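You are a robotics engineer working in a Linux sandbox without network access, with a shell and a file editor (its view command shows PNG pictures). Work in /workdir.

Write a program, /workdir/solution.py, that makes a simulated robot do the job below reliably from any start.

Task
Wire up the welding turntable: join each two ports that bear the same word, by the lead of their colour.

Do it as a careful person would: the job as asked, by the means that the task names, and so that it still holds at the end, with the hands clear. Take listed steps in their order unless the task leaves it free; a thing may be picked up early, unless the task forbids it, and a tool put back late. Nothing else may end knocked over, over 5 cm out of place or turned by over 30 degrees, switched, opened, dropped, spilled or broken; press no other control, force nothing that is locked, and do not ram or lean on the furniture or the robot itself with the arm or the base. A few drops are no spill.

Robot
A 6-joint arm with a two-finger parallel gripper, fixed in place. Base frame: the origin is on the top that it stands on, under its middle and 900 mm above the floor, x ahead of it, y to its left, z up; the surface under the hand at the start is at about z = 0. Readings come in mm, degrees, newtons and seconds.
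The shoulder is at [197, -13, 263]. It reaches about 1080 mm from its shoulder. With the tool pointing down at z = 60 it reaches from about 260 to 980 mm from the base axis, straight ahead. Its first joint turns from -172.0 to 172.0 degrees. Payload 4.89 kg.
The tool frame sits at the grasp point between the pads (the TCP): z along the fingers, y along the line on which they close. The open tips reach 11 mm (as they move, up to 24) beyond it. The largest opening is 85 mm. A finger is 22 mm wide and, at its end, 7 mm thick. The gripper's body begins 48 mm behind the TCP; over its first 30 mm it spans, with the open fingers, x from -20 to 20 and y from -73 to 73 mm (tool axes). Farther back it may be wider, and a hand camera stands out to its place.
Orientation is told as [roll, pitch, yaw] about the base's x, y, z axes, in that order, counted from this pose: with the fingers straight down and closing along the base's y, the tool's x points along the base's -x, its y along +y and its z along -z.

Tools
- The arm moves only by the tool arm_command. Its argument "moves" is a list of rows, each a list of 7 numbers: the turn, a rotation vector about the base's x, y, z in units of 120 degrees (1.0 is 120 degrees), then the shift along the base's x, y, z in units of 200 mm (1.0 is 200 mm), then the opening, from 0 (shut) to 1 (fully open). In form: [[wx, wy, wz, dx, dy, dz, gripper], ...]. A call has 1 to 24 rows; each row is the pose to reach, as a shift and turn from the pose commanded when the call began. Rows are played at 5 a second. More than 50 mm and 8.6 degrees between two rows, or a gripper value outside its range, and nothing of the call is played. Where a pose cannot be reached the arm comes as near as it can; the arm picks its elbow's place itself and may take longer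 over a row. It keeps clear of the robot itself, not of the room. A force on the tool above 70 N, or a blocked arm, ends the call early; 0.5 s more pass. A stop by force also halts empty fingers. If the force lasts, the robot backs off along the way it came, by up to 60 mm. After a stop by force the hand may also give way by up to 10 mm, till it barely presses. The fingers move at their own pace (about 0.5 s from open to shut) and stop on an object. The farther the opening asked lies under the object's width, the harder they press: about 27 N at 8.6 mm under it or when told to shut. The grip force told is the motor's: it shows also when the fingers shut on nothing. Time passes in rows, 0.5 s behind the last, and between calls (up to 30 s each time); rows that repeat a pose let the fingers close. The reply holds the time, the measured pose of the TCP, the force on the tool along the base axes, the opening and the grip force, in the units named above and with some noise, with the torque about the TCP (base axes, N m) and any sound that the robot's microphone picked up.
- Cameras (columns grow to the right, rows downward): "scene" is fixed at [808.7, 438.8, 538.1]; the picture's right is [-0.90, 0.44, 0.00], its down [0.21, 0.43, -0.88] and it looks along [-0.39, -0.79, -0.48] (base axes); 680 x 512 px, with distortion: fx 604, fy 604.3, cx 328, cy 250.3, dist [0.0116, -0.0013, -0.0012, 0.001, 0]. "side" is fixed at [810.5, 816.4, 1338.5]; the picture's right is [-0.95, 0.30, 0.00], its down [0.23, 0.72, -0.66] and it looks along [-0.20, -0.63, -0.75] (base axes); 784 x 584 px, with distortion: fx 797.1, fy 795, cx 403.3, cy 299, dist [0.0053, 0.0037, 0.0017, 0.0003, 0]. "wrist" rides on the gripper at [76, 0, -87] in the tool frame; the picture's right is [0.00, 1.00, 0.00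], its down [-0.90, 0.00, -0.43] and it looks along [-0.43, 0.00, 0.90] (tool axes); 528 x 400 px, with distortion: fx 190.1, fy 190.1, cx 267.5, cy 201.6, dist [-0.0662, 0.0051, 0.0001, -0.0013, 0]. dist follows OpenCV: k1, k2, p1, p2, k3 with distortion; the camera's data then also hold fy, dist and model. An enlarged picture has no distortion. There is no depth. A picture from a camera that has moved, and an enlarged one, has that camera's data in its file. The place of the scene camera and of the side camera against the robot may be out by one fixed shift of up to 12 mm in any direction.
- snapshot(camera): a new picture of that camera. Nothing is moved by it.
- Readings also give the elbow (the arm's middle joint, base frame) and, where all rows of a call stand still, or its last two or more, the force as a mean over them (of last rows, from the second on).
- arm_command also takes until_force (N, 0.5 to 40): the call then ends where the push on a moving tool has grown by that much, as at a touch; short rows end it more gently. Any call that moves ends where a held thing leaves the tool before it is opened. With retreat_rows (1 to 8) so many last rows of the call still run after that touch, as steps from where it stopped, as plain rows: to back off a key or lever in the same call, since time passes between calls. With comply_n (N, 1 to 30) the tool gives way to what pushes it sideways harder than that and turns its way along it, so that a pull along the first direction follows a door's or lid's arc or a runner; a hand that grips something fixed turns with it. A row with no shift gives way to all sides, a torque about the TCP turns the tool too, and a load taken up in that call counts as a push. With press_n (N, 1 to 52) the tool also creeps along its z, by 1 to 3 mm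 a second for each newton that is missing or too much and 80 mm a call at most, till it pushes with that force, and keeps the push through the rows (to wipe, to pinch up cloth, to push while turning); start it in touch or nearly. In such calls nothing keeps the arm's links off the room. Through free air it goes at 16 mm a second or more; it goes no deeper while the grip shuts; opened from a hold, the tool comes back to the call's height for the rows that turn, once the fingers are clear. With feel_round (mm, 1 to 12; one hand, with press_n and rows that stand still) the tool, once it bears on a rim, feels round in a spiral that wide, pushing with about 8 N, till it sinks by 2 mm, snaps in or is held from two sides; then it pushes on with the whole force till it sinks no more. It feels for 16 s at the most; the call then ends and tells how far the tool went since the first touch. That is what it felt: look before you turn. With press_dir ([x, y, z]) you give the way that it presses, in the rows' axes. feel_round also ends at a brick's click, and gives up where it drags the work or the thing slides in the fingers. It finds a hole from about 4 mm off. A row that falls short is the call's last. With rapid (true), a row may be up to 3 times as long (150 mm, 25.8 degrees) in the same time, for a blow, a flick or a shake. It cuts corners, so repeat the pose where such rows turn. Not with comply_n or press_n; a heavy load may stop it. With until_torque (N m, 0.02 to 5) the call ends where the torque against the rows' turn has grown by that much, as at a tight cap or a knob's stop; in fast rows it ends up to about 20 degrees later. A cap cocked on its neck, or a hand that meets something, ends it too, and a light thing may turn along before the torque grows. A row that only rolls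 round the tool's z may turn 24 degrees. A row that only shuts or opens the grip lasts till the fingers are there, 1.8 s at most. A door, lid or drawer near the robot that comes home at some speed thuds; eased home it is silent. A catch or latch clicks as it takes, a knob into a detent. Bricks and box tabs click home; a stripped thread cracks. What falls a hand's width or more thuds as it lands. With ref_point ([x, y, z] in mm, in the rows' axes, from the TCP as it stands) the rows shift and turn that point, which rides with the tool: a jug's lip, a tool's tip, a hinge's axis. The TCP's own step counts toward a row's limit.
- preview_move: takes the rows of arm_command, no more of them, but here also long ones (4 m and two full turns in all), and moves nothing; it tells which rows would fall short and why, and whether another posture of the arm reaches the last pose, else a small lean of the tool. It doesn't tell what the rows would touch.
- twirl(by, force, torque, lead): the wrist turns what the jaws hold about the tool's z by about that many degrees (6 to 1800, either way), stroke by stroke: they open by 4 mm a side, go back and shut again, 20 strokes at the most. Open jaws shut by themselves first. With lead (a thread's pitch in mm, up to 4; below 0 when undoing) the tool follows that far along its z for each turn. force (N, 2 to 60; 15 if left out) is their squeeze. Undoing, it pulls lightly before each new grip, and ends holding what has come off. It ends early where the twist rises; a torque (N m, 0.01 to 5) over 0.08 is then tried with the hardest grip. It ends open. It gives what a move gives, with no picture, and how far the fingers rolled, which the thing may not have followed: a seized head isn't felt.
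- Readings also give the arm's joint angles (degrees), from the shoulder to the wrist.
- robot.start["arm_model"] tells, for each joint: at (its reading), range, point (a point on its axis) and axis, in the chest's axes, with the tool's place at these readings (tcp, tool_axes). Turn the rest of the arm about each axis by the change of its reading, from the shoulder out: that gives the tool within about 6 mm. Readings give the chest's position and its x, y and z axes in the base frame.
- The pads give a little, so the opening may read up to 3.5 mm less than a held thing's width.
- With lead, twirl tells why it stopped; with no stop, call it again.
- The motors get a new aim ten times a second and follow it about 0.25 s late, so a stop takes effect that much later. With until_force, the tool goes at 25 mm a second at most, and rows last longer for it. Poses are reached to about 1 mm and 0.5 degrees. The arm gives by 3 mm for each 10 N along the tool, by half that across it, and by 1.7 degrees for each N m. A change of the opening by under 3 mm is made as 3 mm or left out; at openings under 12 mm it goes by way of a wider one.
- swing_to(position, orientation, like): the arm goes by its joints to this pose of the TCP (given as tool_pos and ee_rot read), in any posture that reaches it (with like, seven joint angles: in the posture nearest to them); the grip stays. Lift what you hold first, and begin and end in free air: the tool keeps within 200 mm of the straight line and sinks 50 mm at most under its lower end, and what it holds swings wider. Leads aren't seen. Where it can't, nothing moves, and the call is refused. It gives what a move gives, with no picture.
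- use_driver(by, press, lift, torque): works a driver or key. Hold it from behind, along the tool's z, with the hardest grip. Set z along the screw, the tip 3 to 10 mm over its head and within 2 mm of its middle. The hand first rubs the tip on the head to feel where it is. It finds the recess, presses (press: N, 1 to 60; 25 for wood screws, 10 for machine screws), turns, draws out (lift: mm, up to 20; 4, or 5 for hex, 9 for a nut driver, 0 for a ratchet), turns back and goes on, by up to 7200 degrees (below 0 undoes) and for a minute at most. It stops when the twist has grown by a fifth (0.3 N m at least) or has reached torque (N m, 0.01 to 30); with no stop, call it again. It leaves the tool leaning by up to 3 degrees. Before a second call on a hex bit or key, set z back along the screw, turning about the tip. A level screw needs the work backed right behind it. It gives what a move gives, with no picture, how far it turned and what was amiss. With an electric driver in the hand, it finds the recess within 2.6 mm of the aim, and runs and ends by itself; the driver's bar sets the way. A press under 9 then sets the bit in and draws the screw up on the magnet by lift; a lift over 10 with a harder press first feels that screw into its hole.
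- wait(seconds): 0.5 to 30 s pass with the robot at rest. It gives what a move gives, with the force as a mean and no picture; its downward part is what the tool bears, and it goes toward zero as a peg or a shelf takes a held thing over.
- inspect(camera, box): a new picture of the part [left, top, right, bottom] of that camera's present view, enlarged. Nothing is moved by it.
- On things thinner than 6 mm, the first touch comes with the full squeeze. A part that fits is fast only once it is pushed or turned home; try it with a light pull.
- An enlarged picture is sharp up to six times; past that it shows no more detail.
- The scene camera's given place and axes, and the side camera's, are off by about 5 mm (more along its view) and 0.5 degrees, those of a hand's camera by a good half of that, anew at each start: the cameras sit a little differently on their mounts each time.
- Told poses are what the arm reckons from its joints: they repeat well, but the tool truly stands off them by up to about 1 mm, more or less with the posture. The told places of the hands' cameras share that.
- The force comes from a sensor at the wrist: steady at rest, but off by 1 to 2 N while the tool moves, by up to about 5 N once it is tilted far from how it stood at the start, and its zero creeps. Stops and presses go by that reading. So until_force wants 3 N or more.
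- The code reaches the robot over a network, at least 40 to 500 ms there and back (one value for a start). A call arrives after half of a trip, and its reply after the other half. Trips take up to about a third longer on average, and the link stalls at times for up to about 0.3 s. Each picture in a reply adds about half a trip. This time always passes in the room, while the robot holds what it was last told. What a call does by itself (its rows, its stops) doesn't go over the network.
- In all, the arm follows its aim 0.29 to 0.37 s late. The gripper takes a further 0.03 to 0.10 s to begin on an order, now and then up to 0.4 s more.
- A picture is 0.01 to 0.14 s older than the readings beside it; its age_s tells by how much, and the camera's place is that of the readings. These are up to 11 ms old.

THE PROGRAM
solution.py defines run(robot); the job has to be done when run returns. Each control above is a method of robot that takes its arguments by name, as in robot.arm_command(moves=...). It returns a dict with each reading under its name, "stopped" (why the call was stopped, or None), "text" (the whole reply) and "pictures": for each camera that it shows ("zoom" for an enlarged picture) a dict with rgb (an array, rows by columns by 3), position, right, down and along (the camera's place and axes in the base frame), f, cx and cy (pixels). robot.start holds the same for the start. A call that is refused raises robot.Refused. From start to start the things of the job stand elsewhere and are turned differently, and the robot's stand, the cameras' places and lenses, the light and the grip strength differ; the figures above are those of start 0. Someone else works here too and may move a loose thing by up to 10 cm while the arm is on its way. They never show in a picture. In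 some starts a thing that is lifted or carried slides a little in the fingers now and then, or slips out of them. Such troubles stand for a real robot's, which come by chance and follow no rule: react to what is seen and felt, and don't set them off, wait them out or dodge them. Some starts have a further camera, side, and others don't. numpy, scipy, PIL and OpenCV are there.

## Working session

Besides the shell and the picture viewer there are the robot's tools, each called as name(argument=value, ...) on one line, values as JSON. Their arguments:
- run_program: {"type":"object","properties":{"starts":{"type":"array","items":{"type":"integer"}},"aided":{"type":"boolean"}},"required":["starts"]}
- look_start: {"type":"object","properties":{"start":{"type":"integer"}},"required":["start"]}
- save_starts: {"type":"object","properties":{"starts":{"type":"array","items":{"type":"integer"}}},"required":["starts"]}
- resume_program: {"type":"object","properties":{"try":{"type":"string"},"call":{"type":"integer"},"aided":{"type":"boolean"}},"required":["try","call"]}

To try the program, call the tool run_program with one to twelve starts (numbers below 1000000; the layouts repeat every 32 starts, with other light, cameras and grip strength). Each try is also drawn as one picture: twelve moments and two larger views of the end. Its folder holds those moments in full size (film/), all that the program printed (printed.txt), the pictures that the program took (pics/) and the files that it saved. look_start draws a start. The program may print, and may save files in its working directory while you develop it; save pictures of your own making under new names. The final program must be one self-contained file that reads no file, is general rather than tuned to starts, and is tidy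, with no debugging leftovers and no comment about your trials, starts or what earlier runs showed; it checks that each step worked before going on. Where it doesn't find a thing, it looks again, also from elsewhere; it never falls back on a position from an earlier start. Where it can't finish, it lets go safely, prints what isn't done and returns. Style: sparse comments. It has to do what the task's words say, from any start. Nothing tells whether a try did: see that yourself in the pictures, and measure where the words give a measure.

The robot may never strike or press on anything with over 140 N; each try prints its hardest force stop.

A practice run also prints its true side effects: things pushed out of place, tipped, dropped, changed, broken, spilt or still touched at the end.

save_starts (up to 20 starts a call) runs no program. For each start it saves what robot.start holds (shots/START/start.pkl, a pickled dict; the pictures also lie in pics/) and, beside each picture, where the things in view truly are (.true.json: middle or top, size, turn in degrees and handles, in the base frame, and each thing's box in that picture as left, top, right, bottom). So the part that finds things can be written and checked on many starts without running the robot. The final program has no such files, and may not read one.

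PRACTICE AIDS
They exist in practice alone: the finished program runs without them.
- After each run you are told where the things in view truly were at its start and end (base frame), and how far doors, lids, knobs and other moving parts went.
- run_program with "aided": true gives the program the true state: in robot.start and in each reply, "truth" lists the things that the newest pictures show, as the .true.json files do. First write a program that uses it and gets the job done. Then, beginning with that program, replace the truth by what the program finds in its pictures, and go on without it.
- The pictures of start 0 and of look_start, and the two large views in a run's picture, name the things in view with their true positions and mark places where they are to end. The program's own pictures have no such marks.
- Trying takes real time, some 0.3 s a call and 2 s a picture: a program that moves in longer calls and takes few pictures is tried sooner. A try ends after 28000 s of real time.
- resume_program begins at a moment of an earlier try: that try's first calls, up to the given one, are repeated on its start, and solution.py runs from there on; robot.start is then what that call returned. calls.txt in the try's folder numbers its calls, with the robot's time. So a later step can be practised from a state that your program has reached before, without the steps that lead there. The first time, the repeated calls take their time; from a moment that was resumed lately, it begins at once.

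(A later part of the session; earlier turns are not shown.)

```bash
cd /workdir && wc -l src/*.py && cat src/a_vision.py
```

```text
  365 src/a_vision.py
  191 src/b_survey.py
  130 src/c_arm.py
  104 src/d_bench.py
  126 src/e_grasp.py
  223 src/f_handling.py
  120 src/g_job.py
   17 src/z_debug.py
 1276 total
"""Wires up the welding turntable: each lead joins the two ports of its colour.

Work is done in the bench frame (mm): x out of the port panel, y along it, z up.
A plug's frame sits on the front face of its body, with x along the pin.
"""
from dataclasses import dataclass
from itertools import product

import cv2
import numpy as np
from numpy.linalg import inv, norm
from scipy.ndimage import map_coordinates
from scipy.optimize import least_squares
from scipy.spatial.transform import Rotation

COLOURS = ("red", "yellow", "green", "blue")
WOOD = np.array([203.0, 182.0, 148.0])
PIN = {"red": 9.5, "yellow": 29.5, "green": 29.5, "blue": 29.5}
FLAT = 7.4
BODY = 30.1
NECK = 33.15
TAIL = 42.5
CORD = 310.0
PORT_HEIGHT = 40.0
RING = 15.25
X, Y, Z = np.eye(3)


# Geometry

def turn(axis, degrees):
    return Rotation.from_euler(axis, degrees, degrees=True).as_matrix()


def pose(position=(0, 0, 0), axes=np.eye(3)):
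    matrix = np.eye(4)
    matrix[:3, :3], matrix[:3, 3] = axes, position
    return matrix


def nudge(six):
    return pose(six[:3], Rotation.from_rotvec(six[3:], degrees=True).as_matrix())


def shifted(matrix, offset):
    return pose(offset) @ matrix


def apply(matrix, points):
    return np.asarray(points, float) @ matrix[:3, :3].T + matrix[:3, 3]


def mean_pose(poses):
    mean = np.mean(poses, 0)
    return pose(mean[:3, 3], Rotation.from_matrix(mean[:3, :3]).as_matrix())


def heading(matrix):
    return np.degrees(np.arctan2(matrix[1, 0], matrix[0, 0]))


def wrap(degrees):
    return (degrees + 180) % 360 - 180


def unit(vectors):
    return vectors / (norm(vectors, axis=-1, keepdims=True) + 1e-9)


def lattice(*axes):
    return np.array(list(product(*axes)), float)


def disc(radius):
    size = 2 * int(round(radius)) + 1
    return cv2.getStructuringElement(cv2.MORPH_ELLIPSE, (size, size))


# Pictures

class View:
    """A picture with its camera's place and lens."""

    def __init__(self, picture, frame=np.eye(4), mount=np.eye(4), wood=None):
        self.rgb = np.asarray(picture["rgb"], np.float32)[..., :3]
        axes = np.array([picture["right"], picture["down"], picture["along"]], float).T
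        self.told = pose(picture["position"], Rotation.from_matrix(axes).as_matrix())
        self.focal = np.array([picture["f"], picture.get("fy", picture["f"])], float)
        self.centre = np.array([picture["cx"], picture["cy"]], float) - 0.5
        self.dist = np.array(picture.get("dist", np.zeros(5)), float)
        self.place(frame, mount)
        self.wood = self.bench_colour() if wood is None else wood

    def bench_colour(self):
        """The colour of the bright, warm part of what lies level with the robot's foot."""
        ground = lattice(range(-750, 751, 12), range(-750, 751, 12), [0])
        local = apply(inv(self.pose), ground)
        pixels = self.project(ground)
        keep = self.inside(pixels) & (local[:, 2] > 0.6 * norm(local, axis=1))
        rgb = self.sample(np.r_[pixels[keep], [self.centre]][None])[0]
        red, blue = chroma(rgb, WOOD)
        keep = (np.abs(red) < 0.25) & (np.abs(blue) < 0.4) & (rgb[:, 1] > 110) & (rgb[:, 0] < 252)
        if keep.sum() < 20:
            return WOOD
        low, high = np.percentile(blue[keep], (10, 40))
        return np.median(rgb[keep & (blue >= low) & (blue <= high)], 0)

    def place(self, frame, mount):
        self.pose = inv(frame) @ self.told @ mount
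        self.eye = self.pose[:3, 3]

    def project(self, points):
        local = (np.asarray(points, float) - self.eye) @ self.pose[:3, :3]
        depth = np.maximum(local[..., 2], 1.0)
        x, y = local[..., 0] / depth, local[..., 1] / depth
        k1, k2, p1, p2, k3 = self.dist
        r2 = np.minimum(x * x + y * y, 9.0)
        gain = 1 + r2 * (k1 + r2 * (k2 + r2 * k3))
        return self.centre + self.focal * np.stack([
            x * gain + 2 * p1 * x * y + p2 * (r2 + 2 * x * x),
            y * gain + p1 * (r2 + 2 * y * y) + 2 * p2 * x * y], -1)

    def on_plane(self, pixels, axis, level):
        seen = (np.asarray(pixels, float).reshape(-1, 1, 2) - self.centre) / self.focal
        flat = cv2.undistortPointsIter(seen, np.eye(3), self.dist, None, None, (3, 40, 1e-9))
        rays = np.c_[flat[:, 0], np.ones(len(flat))] @ self.pose[:3, :3].T
        return self.eye + rays * ((level - self.eye[axis]) / rays[:, axis])[:, None]

    def inside(self, pixels):
        return ((pixels >= 1) & (pixels <= np.array(self.rgb.shape[1::-1]) - 2)).all(-1)

    def sample(self, pixels):
        return cv2.remap(self.rgb, pixels.astype(np.float32), None, cv2.INTER_LINEAR,
                         borderMode=cv2.BORDER_REPLICATE)


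def chroma(rgb, wood):
    """Red and blue against green, both zero on the bench top."""
    level = np.log(rgb * (WOOD / wood) * (wood[1] / WOOD[1]) + 8) - np.log(WOOD + 8)
    return level[..., 0] - level[..., 1], level[..., 2] - level[..., 1]


def tint(rgb, wood, colour):
    """About 1 on the colour, about 0 or less on anything else."""
    red, blue = chroma(rgb, wood)
    if colour == "red":
        return red / 0.75
    if colour == "yellow":
        return (-blue - np.abs(red - 0.07)) / 0.82
    if colour == "green":
        return np.minimum(-red / 0.62, (-red - blue) / 0.82)
    return np.minimum((blue - red - 0.4) / 0.7, blue / 0.4)


def find_rings(view):
    """Coloured rings with a hole in the middle: colour, inner and outer outline."""
    found = []
    smooth = cv2.GaussianBlur(view.rgb, (0, 0), 0.6)
    for colour, level in product(COLOURS, (0.5, 0.4, 0.62, 0.3, 0.75)):
        mask = (tint(smooth, view.wood, colour) > level).astype(np.uint8)
        outlines, tree = cv2.findContours(mask, cv2.RETR_CCOMP, cv2.CHAIN_APPROX_NONE)
        for index, inner in enumerate(outlines):
            parent = tree[0, index, 3]
            if parent < 0 or len(inner) < 12:
                continue
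            outer = outlines[parent]
            hole, ring = cv2.fitEllipse(inner), cv2.fitEllipse(outer)
            area = cv2.contourArea(outer)
            if (norm(np.subtract(hole[0], ring[0])) < 1 + 0.05 * max(ring[1])
                    and 0.2 < cv2.contourArea(inner) / area < 0.75
                    and abs(np.pi / 4 * np.prod(ring[1]) / area - 1) < 0.08
                    and all(norm(f[2].mean(0) - ring[0]) > 5 for f in found)):
                found.append((colour, inner[:, 0].astype(float), outer[:, 0].astype(float)))
    return found


def circle_centre(points):
    fit = np.linalg.lstsq(np.c_[2 * points, np.ones(len(points))], (points ** 2).sum(1), rcond=None)
    return fit[0][:2]


def panel_frame(view):
    """A first bench frame, in the middle of the row of rings, or None."""
    spots = []
    for _, _, outer in find_rings(view):
        spot = view.on_plane(outer.mean(0), 2, PORT_HEIGHT)[0]
        radius = np.ptp(outer, axis=0).max() / 2 * ((spot - view.eye) @ view.pose[:3, 2])
        if 0.5 < radius / view.focal[0] / RING < 1.6:
            spots.append(spot)
    spots, row = np.array(spots), []
    for a, b in product(spots, spots):
        if 100 < norm(a - b) < 600:
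            near = norm(np.cross(spots - a, unit(b - a)), axis=1) < 12
            near &= norm(spots - (a + b) / 2, axis=1) < 450
            if near.sum() > len(row):
                row = spots[near]
    if len(row) < 5:
        return None
    along = np.linalg.svd(row - row.mean(0))[2][0]
    out = np.cross(along, Z)
    out *= np.sign(out @ (view.eye - row[0]))
    middle = (row[(row @ along).argmin()] + row[(row @ along).argmax()]) / 2
    return pose(middle * (1, 1, 0), np.array([out, np.cross(Z, out), Z]).T)


def fit_ports(views, frame):
    """Fits the ports and the hand camera's mounting to the rings in several views.

    Returns the bench frame, the mounting and, per colour, its ports from left to right.
    """
    rings = [(view, ring) for view in views for ring in find_rings(view)]
    mount, groups = np.eye(4), []
    for _ in range(2):
        for view in views:
            view.place(frame, mount)
        groups = []
        for view, (colour, *outlines) in rings:
            centre = np.mean([circle_centre(view.on_plane(o, 0, 0)[:, 1:]) for o in outlines], 0)
            pixel = view.project([0, *centre])
            spot = view.on_plane(pixel, 2, PORT_HEIGHT)[0]
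            if abs(spot[0]) > 60 or abs(spot[1]) > 450:
                continue
            group = next((g for g in groups if g[0] == colour and abs(g[1] - spot[1]) < 35), None)
            if group is None:
                group = (colour, spot[1], [])
                groups.append(group)
            group[2].append((view, pixel))
        groups = sorted((g for g in groups if len(g[2]) >= 2), key=lambda g: g[1])
        if any(sum(g[0] == colour for g in groups) != 2 for colour in COLOURS):
            return None

        def unpack(x):
            ports = np.c_[np.zeros(len(groups)), x[9:].reshape(-1, 2)]
            return frame @ nudge([x[6], 0, 0, 0, 0, x[7]]), nudge(x[:6]), ports

        def misses(x):
            new_frame, new_mount, ports = unpack(x)
            for view in views:
                view.place(new_frame, new_mount)
            pixels = [view.project(port) - pixel
                      for port, group in zip(ports, groups) for view, pixel in group[2]]
            return np.concatenate([*pixels, x[:3] / 12, x[3:6], 2 * (ports[:, 2] - x[8])])

        guess = np.r_[np.zeros(8), PORT_HEIGHT, np.ravel([(g[1], PORT_HEIGHT) for g in groups])]
        fit = least_squares(misses, guess, loss="soft_l1", f_scale=0.4)
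        frame, mount, ports = unpack(fit.x)
    if np.median(np.abs(fit.fun)) > 0.6:
        return None
    return frame, mount, {c: [p for p, g in zip(ports, groups) if g[0] == c] for c in COLOURS}


# The plug's pose from its edges

def plug_edges():
    """Points on the body's edges: place, direction, the two faces' normals, collar flag."""
    def spoke(degrees):
        return np.array([0, np.cos(np.radians(degrees)), np.sin(np.radians(degrees))])

    rows = []

    def edge(a, b, one, other):
        count = max(2, int(norm(b - a) / 1.3))
        for share in (np.arange(count) + 1) / (count + 1):
            rows.append((a + share * (b - a), unit(b - a), one, other, 0 * X))

    for angle in range(0, 360, 45):
        side, beside = spoke(angle), spoke(angle + 45)
        cone, next_cone = (unit((NECK - BODY) * s - 2.8 * X) for s in (side, beside))
        front, rim, neck = ([r * spoke(angle + k) - back * X for k in (-22.5, 22.5)]
                            for back, r in ((0, 8.04), (BODY, 8.04), (NECK, 5.02)))
        edge(*front, side, X)
        edge(*rim, side, cone)
        edge(*neck, cone, -X)
        edge(front[1], rim[1], side, beside)
        edge(rim[1], neck[1], cone, next_cone)
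    for angle in range(0, 360, 15):
        rows.append((4.25 * spoke(angle) - NECK * X, spoke(angle + 90), spoke(angle), -X, X))
    points, along, one, other, collar = np.array(rows).transpose(1, 0, 2)
    return points, along, one, other, collar[:, 0] > 0


PLUG_EDGES = plug_edges()


def edge_matches(view, colour, plug, reach, tool=None):
    """Looks across the visible edges of the model for those of the picture."""
    points, along, one, other, collar = PLUG_EDGES
    sight = unit(apply(inv(plug), view.eye) - points)
    facing = np.stack([(sight * one).sum(1), (sight * other).sum(1)])
    outline = (facing.max(0) > 0.1) & (facing.min(0) <= 0) & ~collar
    outline |= collar & (facing[0] > 0.3) & (facing[1] > 0.2)
    crease = (facing.min(0) > 0.03) & ~collar & (reach < 2)
    # The front face mirrors the bench and may show little colour.
    front = (other[:, 0] > 0.99) & (facing[1] > 0.03)
    path = points[:, None] + np.arange(2, 30)[:, None] * sight[:, None]
    ahead, aside = path[..., 0], norm(path[..., 1:], axis=-1)
    hidden = ((ahead < -NECK) & (aside < 4.6) & ~collar[:, None]).any(1)
    hidden |= ((ahead > 0) & (ahead < PIN[colour]) & (aside < 3.8)).any(1)
    if tool is not None:
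        local = apply(inv(tool) @ plug, points)
        hidden |= (np.abs(local[:, 1]) > 6.6) & (np.abs(local[:, 0]) < 12.5) & (local[:, 2] < 27)
    keep = (outline | crease) & ~hidden
    points, along, outline, collar, front = (a[keep] for a in (points, along, outline, collar, front))

    pixels = view.project(apply(plug, points))
    normals = unit(view.project(apply(plug, points + along)) - pixels)[:, ::-1] * (1, -1)
    outward = np.where(collar[:, None], view.project(apply(plug, -NECK * X)) - pixels,
                       pixels - view.project(apply(plug, -BODY / 2 * X)))
    normals *= np.where((normals * outward).sum(1) < 0, -1, 1)[:, None]
    scale = view.focal[0] / (apply(plug, -BODY / 2 * X) - view.eye).dot(view.pose[:3, 2])
    span, band = max(3, int(reach * scale)), max(3, int(0.6 * scale))
    steps = np.arange(-span - band - 1, span + band + 2)
    smooth = sum(view.sample(pixels[:, None] + steps[:, None] * normals[:, None]
                             + k * (normals[:, None, ::-1] * (1, -1))) for k in (-2, -1, 0, 1, 2)) / 5
    own = np.clip(tint(smooth, view.wood, colour), 0, 0.8) / 0.8
    middle = np.arange(band + 1, len(steps) - band - 1)
    before = np.mean([own[:, middle - k] for k in range(2, band + 2)], 0)
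    after = np.mean([own[:, middle + k] for k in range(2, band + 2)], 0)
    slope = norm(smooth[:, middle + 1] - smooth[:, middle - 1], axis=-1)
    gate = np.where(outline[:, None], np.clip(before - after, 0, 1) ** 2, np.minimum(before, after))
    gate[front] = np.maximum(gate, np.where(outline[:, None], 0.4 * (reach < 2), before))[front]
    strength = np.sqrt(slope) * gate * (1 - 0.3 * (steps[middle] / span) ** 2)
    best = np.clip(strength.argmax(1), 1, len(middle) - 2)
    rows = np.arange(len(best))
    low, peak, high = (slope[rows, best + k] for k in (-1, 0, 1))
    fine = np.clip((high - low) / (2 * np.maximum(2 * peak - low - high, 1e-3)), -1, 1)
    weights = np.clip(strength[rows, best] / 2.5 - np.where(outline, 0.15, 0.8), 0, 1)
    targets = pixels + (steps[middle][best] + fine)[:, None] * normals
    return points, normals / scale, targets, weights * view.inside(pixels), outline


def fit_plug(view, colour, guess, slack, reach, tool=None):
    """Returns the plug's pose and the share of its outline that the view bears out.

    slack holds the expected errors of the guess along and about its own axes.
    """
    change, prior = np.zeros(6), 1 / np.square(slack)

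    def gaps(x):
        return ((view.project(apply(guess @ nudge(x), points)) - targets) * normals).sum(1)

    for reach in (r for r in (4, 2.5, 1.5, 1.0, 0.6, 0.4) if r <= reach):
        points, normals, targets, weights, outline = edge_matches(
            view, colour, guess @ nudge(change), reach, tool)
        for _ in range(4):
            now = gaps(change)
            slopes = np.array([(gaps(change + step) - now) / 0.01 for step in 0.01 * np.eye(6)]).T
            trust = weights / (1 + (now / (0.25 * reach)) ** 2) / (0.1 + 0.3 * reach) ** 2
            change -= np.linalg.solve(slopes.T @ (trust[:, None] * slopes) + np.diag(prior),
                                      slopes.T @ (trust * now) + prior * change)
        if (np.abs(change) > 6 * np.array(slack)).any():
            return guess, 0.0
    support = np.exp(-(gaps(change) / 0.2) ** 2) * (weights > 0.15)
    return guess @ nudge(change), np.average(support, weights=np.where(outline, 1, 0.3))


def best_fit(view, colour, guesses, slack, enough, tool=None):
    """Tries guesses, each with its reach, till one is borne out well enough."""
    fits = []
    for (guess, reach), roll in product(guesses, (0, 15, -15)):
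        fits.append(fit_plug(view, colour, guess @ nudge([0, 0, 0, roll, 0, 0]), slack, reach, tool))
        if fits[-1][1] > enough:
            break
    trace("   fits", np.round([f[1] for f in fits], 2))  # DEBUG
    return max(fits, key=lambda fit: fit[1])
```

```bash
cd /workdir && cat src/f_handling.py src/g_job.py
```

```text
# Handling one plug

CARRY_HEIGHT = 78.0


class Handling(Bench):

    def __init__(self, robot):
        super().__init__(robot)
        self.survey, self.snapped = None, set()

    def measure_lying(self, colour, guess):
        view = self.zoom(apply(guess, lattice((-58, 18), (-32, 32), (0, 12))))
        sight = self.survey.nearest_view(guess[:3, 3]).eye - guess[:3, 3]
        guesses = [(shifted(guess, sight * rise / sight[2]), 4) for rise in (0, 5, 11, 18, 26)]
        plug, share = best_fit(view, colour, guesses, (4, 4, 2, 12, 5, 8), 0.65)
        trace("lying", show(plug), round(share, 2), "guess", show(guess))  # DEBUG
        if share < 0.35:
            return None
        self.survey.views.append(view)
        return shifted(plug, Z * max(0, FLAT - middle_of(plug)[2]))

    def measure_held(self, colour, held):
        """The plug's pose in the tool frame, or None where it is not held."""
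        if not 10 < self.arm.width < 18:
            return None
        view = self.zoom(apply(self.arm.tool @ held, lattice((-44, 8), (-14, 14), (-9, 11))))
        tool = inv(self.arm.frame) @ view.told @ inv(self.camera)
        slips = ((0, 0), (5, 0), (-5, 0), (0, 12), (0, -12), (10, 0), (-10, 0), (0, 25), (0, -25))
        guesses = [(tool @ held @ nudge([slide, 0, 0, 0, pitch, 0]), 4) for slide, pitch in slips]
        plug, share = best_fit(view, colour, [(tool @ held, 1.5), *guesses], (4, 1, 2, 8, 6, 1.5), 0.72, tool)
        trace("held", show(inv(tool @ held) @ plug), round(share, 2))  # DEBUG
        if share < 0.45:
            return None
        plug = inv(tool) @ plug
        side = unit(np.cross(held[:3, 2], plug[:3, 0]))
        return pose(plug[:3, 3], np.array([plug[:3, 0], side, np.cross(plug[:3, 0], side)]).T)

    def go_down(self, grasp):
        """Lowers the open fingers round the plug. One that lands on a lead steps off it."""
        arm, tool, sweep = self.arm, grasp.tool, grasp.sweep
        over = Z * max(0, OVER_LEADS - lowest(tool, grasp.opening))
        zero = arm.torque
        for _ in range(2):
            if sweep:
                arm.move(shifted(tool, over), until_force=6)
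                if arm.tool[2, 3] > tool[2, 3] + over[2] + 2:
                    return False
                tool = shifted(tool, sweep * across(tool))
                arm.move(shifted(tool, over), until_force=8)
            arm.move(tool, rest=1, until_force=6)
            short = arm.tool[2, 3] - tool[2, 3]
            if short < 2 or short > over[2] + 2:
                return short < 2
            sweep = -SWEEP * np.sign((arm.torque - zero) @ np.cross(across(tool), Z))
            trace("blocked", round(short, 1), (arm.torque - zero).round(3), sweep * across(tool).round(1))  # DEBUG
        return False

    def pick(self, grasp):
        """Returns whether the plug has been lifted."""
        arm = self.arm
        arm.opening = grasp.opening
        above = shifted(grasp.tool, 75 * Z)
        if abs(arm.swing(arm.aim, above)) > 30:
            arrived = arm.travel(above)
        else:
            arrived = arm.move(above, rest=1, until_force=10)
        if not arrived or not self.go_down(grasp):
            return False
        arm.grip(0)
        if not 12 < arm.width < 16.8:
            self.let_go()
            return False
        self.lift(grasp.held)
        return True

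    def lift(self, held):
        arm = self.arm
        arm.move(raised(arm.aim @ held, CARRY_HEIGHT) @ inv(held), rest=1, until_force=6)

    def let_go(self):
        self.arm.grip(26)
        self.arm.move(shifted(self.arm.aim, 40 * Z), pace=15)

    def carry(self, plug, held):
        """Away from the panel first, and only then round."""
        arm = self.arm
        away = shifted(arm.aim, X * max(0, 85 - middle_of(arm.aim @ held)[0]))
        return arm.move(away, plug @ inv(held), rest=1, until_force=6)

    def free_spot(self, colour, end, held):
        """A place nearby, clear of things and leads, and within the length of the cord."""
        arm, survey = self.arm, self.survey
        now, sense = arm.aim @ held, 1 if end else -1
        anchor = None if survey.gaps[colour, 1 - end] is None else self.ports[colour][1 - end]
        room = np.array([lattice(range(-50, 30, 5), range(-25, 26, 5), [0]) * wide + z * Z
                         for wide, z in product((1, 1.6), (-4.4, 8, 22))])
        hull, spots = hand_hull(26), []
        for x, dy, more in product(range(90, int(survey.edge) - 50, 15), range(-120, 121, 15),
                                   (-15, 0, 15, 30)):
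            spot = pose((x, now[1, 3] + dy, FLAT), turn("z", sense * (90 + more)))
            tool = spot @ inv(held)
            if anchor is not None and norm(apply(spot, -TAIL * X) - anchor - TAIL * X) > CORD - 50:
                continue
            if (arm.reaches(tool) and abs(arm.swing(arm.aim, tool)) < 150
                    and is_clear(survey.fixed, np.r_[apply(spot, room[3]), apply(tool, hull)])):
                crowded = survey.crowding(apply(spot, room), colour).mean()
                way = norm(spot[:2, 3] - now[:2, 3])
                spots.append((80 * crowded + abs(way - 50) / 60 + abs(more) / 100, spot))
        spot = min(spots, key=lambda s: s[0], default=(0, levelled(now)))[1]
        return shifted(spot, Z * (now[2, 3] - spot[2, 3]))

    def put_down(self, colour, end, held):
        arm = self.arm
        spot = self.free_spot(colour, end, held)
        trace("put down", show(spot))  # DEBUG
        self.carry(spot, held)
        drop = min(lowest(arm.aim, 2 * FLAT) - 0.8, middle_of(arm.aim @ held)[2] - FLAT - 0.3)
        arm.move(shifted(arm.aim, -drop * Z), until_force=6)
        self.let_go()

    def push_home(self, colour, end, held):
        """Pushes in short steps, giving way sideways. Returns whether the plug snapped in."""
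        arm = self.arm
        home = shifted(arm.aim, -X * (arm.aim @ held)[0, 3])
        slip = np.clip(room_at_panel(held) - 1.5, 1, 8)
        zero, gap, stalls, snapped = arm.force, (arm.aim - home)[0, 3], 0, False
        while stalls < 3 and gap > -slip and not snapped:
            arm.move(shifted(home, (gap - 6.5 - stalls) * X), pace=3, rest=1)
            last, gap = gap, (arm.tool - home)[0, 3]
            snapped = any(sound in arm.reply["text"] for sound in ("snap", "click"))
            stalls = stalls + 1 if last - gap < 0.7 else 0
            if gap < PIN[colour] - 2:
                home = shifted(home, 0.12 * (arm.force - zero) * (0, 1, 1))
        if snapped:
            self.snapped.add((colour, end))
            arm.move(shifted(home, (gap - 5) * X), pace=3, rest=1)
        arm.move(shifted(arm.aim, X * (arm.tool - arm.aim)[0, 3]), pace=3)
        trace("pushed", colour, snapped, round(gap, 1))  # DEBUG
        return snapped

    def insert(self, colour, end, held):
        """Returns whether the plug was left in its port."""
        arm, port = self.arm, self.ports[colour][end]
        before = port + (PIN[colour] + 18) * X
        if self.carry(at_port(before + (CARRY_HEIGHT - port[2]) * Z, 20), held):
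            for offset in ((0, 0), (0, 1.5), (0, -1.5), (1.5, 0), (-1.5, 0)):
                arm.move(at_port(before, 8) @ inv(held), rest=1, until_force=10)
                found = self.measure_held(colour, held)
                if found is None or not can_fit(arm, found, port):
                    break
                held, target = found, port + (0, *offset)
                approach = [at_port(target, PIN[colour] + gap) @ inv(held) for gap in (10, 3)]
                if not arm.move(*approach, rest=2, until_force=10):
                    continue
                if not self.push_home(colour, end, held):
                    found = self.measure_held(colour, held)
                    held = held if found is None else found
                    if (arm.tool @ held)[0, 3] > PIN[colour] / 2:
                        arm.move(shifted(arm.aim, X * (before - (arm.aim @ held)[:3, 3])), pace=5)
                        continue
                self.let_go()
                return True
        self.set_aside(colour, end, held)
        return False

    def press_home(self, colour, end):
        """Takes a plug that is part way in by its collar, so that it cannot slip, and pushes."""
        arm, port = self.arm, self.ports[colour][end]
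        gap = max(0, self.survey.gaps[colour, end])
        grips = [grip_pose(cable_side, lean, NECK + 12.5, 7)
                 for lean, cable_side in product((0, 12, 24), (True, False))]
        grip = next((g for g in grips if arm.reaches(at_port(port, -3) @ g)), grips[-1])
        trace("== press", colour, end, gap)  # DEBUG
        arm.opening = 22
        if arm.travel(drooping(colour, port, gap) @ grip):
            arm.grip(0)
            if 5 < arm.width < 16:
                arm.move(at_port(port, gap) @ grip, pace=3, rest=1)
                held = inv(grip)
                if not self.push_home(colour, end, held) and (arm.tool @ held)[0, 3] > PIN[colour] / 2:
                    arm.move(shifted(arm.aim, (PIN[colour] + 10) * X), pace=5)
                    return self.set_aside(colour, end, held)
        self.let_go()

    def set_aside(self, colour, end, held):
        self.lift(held)
        self.put_down(colour, end, held)

    def tug(self, colour, end, plug, attempt):
        """Draws a plug that cannot be taken to a free spot, by its cord."""
        arm = self.arm
        ways = cord_grasps(arm, self.survey, colour, plug)
        if not ways:
            return
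        grasp = ways[attempt % len(ways)]
        trace("== tug", colour, end, show(grasp.tool), round(grasp.cost, 1))  # DEBUG
        arm.opening = grasp.opening
        if arm.travel(shifted(grasp.tool, 60 * Z)) and self.go_down(grasp):
            arm.grip(0)
            if 1.5 < arm.width < 10:
                arm.move(shifted(arm.aim, 12 * Z), until_force=6)
                return self.put_down(colour, end, grasp.held)
        self.let_go()

    def roll_out(self, plug):
        """Rolls a plug away from the panel under the shut fingers. Returns whether there was room."""
        arm, middle = self.arm, middle_of(plug)
        tip = np.array([max(15, middle[0] - 8), middle[1], middle[2] + FLAT + 8])
        for azimuth, lean in ((0, 10), (180, -10), (0, 22), (180, -22)):
            axes = hand(azimuth, lean)
            tool = pose(tip - TIP * axes[:, 2], axes)
            if arm.reaches(tool) and is_clear(self.survey.fixed, apply(tool, hand_hull(0))):
                trace("== roll", show(plug), azimuth, lean)  # DEBUG
                arm.opening = 0
                if arm.travel(tool):
                    arm.move(shifted(tool, -14 * Z), pace=3, until_force=4)
                    run = middle[0] - tip[0] + 10
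                    arm.move(shifted(arm.aim, -1.5 * Z), pace=3)
                    arm.move(shifted(arm.aim, (2 * run, 0, -run * np.tan(np.radians(abs(lean))))), pace=4)
                arm.move(shifted(arm.aim, 40 * Z), pace=15)
                return True
        return False
# The job

SEATED = 2.2
AWKWARD = 9.0
SIDES = ("left", "right")


class Wiring(Handling):

    def __init__(self, robot):
        super().__init__(robot)
        self.undone = list(product(COLOURS, (0, 1)))
        self.setbacks = dict.fromkeys(self.undone, 0)
        self.presses = dict.fromkeys(self.undone, 0)

    def look_over_bench(self):
        """With a second round of views, from elsewhere, if a plug is missing."""
        views = []
        for x, row in ((100, (-230, 0, 190)), (175, (-310, -110, 110, 250))):
            for y in sorted(row, reverse=bool(self.arm.aim[1, 3] > 0)):
                self.arm.travel(self.viewpoint((x, y, 360), 180))
                views.append(self.zoom(lattice((-15, 320), (y - 230, y + 230), [0])))
            self.survey = survey = Survey(views, self.ports)
            if sum(map(len, survey.loose.values())) == list(survey.gaps.values()).count(None):
                break
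        self.undone = [key for key, gap in survey.gaps.items() if gap is None or gap > SEATED]

    def cost_to_begin(self, colour, end, plug, other):
        """Inner leads go first, by the end that leaves the other plug near and clear of loops."""
        sense = -1 if end else 1
        rest = self.ports[colour][end][1] + sense * 280
        loops = [np.mean(self.ports[c], 0)[1] for c in COLOURS if not self.survey.free_ends(c)]
        covered = other[0, 3] < 165 and any(abs(rest - loop) < 70 for loop in loops)
        return (12 + (plug[0, 3] + other[0, 3]) / 20 + max(0, sense * (rest - other[1, 3])) / 80
                + max(0, abs(rest) - 220) / 25 + 6 * covered)

    def options(self):
        """For each open port: what it costs to serve it next, its plug, and a grasp if one will do."""
        survey = self.survey
        for colour, plugs in survey.loose.items():
            free = survey.free_ends(colour)
            ends = free if len(free) == len(plugs) else [int(heading(p) > 0) for p in plugs]
            for plug, end in zip(plugs, ends):
                setbacks = self.setbacks[colour, end]
                limit = (AWKWARD, np.inf, 0)[setbacks % 3]
                ways = grasps(self.arm, survey, survey.heights(plug), colour, plug, end)
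                grasp = ways[0] if ways and ways[0].cost < limit else None
                cost = 2 * setbacks + (grasp.cost if grasp else AWKWARD)
                if len(free) == 2:
                    cost += self.cost_to_begin(colour, end, plug, plugs[(1 - end) % len(plugs)])
                trace("   option", colour, end, round(cost, 1), grasp and (round(grasp.cost, 1), bool(grasp.inserts)))  # DEBUG
                yield cost, colour, end, plug, grasp
            for end in set(free) - set(ends):
                yield 60 + self.setbacks[colour, end], colour, end, survey.cord_end(colour, end), None

    def plug_in(self, colour, end, seen, grasp):
        """Returns whether the plug got into its port."""
        arm, survey = self.arm, self.survey
        trace("== take", colour, end)  # DEBUG
        arm.opening = grasp.opening
        if not arm.travel(shifted(grasp.tool, 75 * Z)):
            return False
        plug = self.measure_lying(colour, seen)
        ways = [] if plug is None else grasps(arm, survey, survey.heights(seen), colour, plug, end)
        if not ways:
            return False
        grasp = ways[self.setbacks[colour, end] // 2 % len(ways)]
        trace("grasp", show(inv(plug) @ grasp.tool), grasp.opening, grasp.inserts, round(grasp.cost, 1), grasp.sweep)  # DEBUG
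        if not self.pick(grasp):
            return False
        held = self.measure_held(colour, grasp.held)
        if held is not None and grasp.inserts and can_insert(arm, arm.aim, held, self.ports[colour][end], end):
            return self.insert(colour, end, held)
        self.put_down(colour, end, grasp.held if held is None else held)
        return False

    def step(self):
        """Does the next thing. Returns False once nothing is left to try."""
        for key, gap in self.survey.gaps.items():
            if gap is None:
                self.snapped.discard(key)
            elif self.presses[key] < (4 if gap > SEATED else key not in self.snapped):
                self.presses[key] += 1
                self.press_home(*key)
                return True
        options = [option for option in self.options() if self.setbacks[option[1:3]] < 10]
        if not options:
            return False
        _, colour, end, plug, grasp = min(options, key=lambda option: option[0])
        setbacks = self.setbacks[colour, end]
        if grasp is None:
            if not (14 < middle_of(plug)[0] < 42 and setbacks % 3 < 2 and self.roll_out(plug)):
                self.tug(colour, end, plug, setbacks // 3)
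        if grasp is None or not self.plug_in(colour, end, plug, grasp):
            self.setbacks[colour, end] += 1
        return True

    def wire_up(self):
        self.find_ports()
        self.look_over_bench()
        for _ in range(30):
            if not self.step():
                break
            self.look_over_bench()

    def stand_clear(self):
        arm = self.arm
        arm.move(raised(arm.aim, 250), pace=25)


def run(robot):
    job = Wiring(robot)
    try:
        job.wire_up()
    except (Unfinished, robot.Refused) as trouble:
        print("Stopped:", trouble)
    job.stand_clear()
    for colour, end in job.undone:
        print(f"Not done: the {SIDES[end]} {colour} port has no plug home in it.")
    print("setbacks", {k: v for k, v in job.setbacks.items() if v}, "presses", sum(job.presses.values()), "gaps", min(job.survey.gaps.values(), key=lambda g: g or 0), max(job.survey.gaps.values(), key=lambda g: g or 0))  # DEBUG
```

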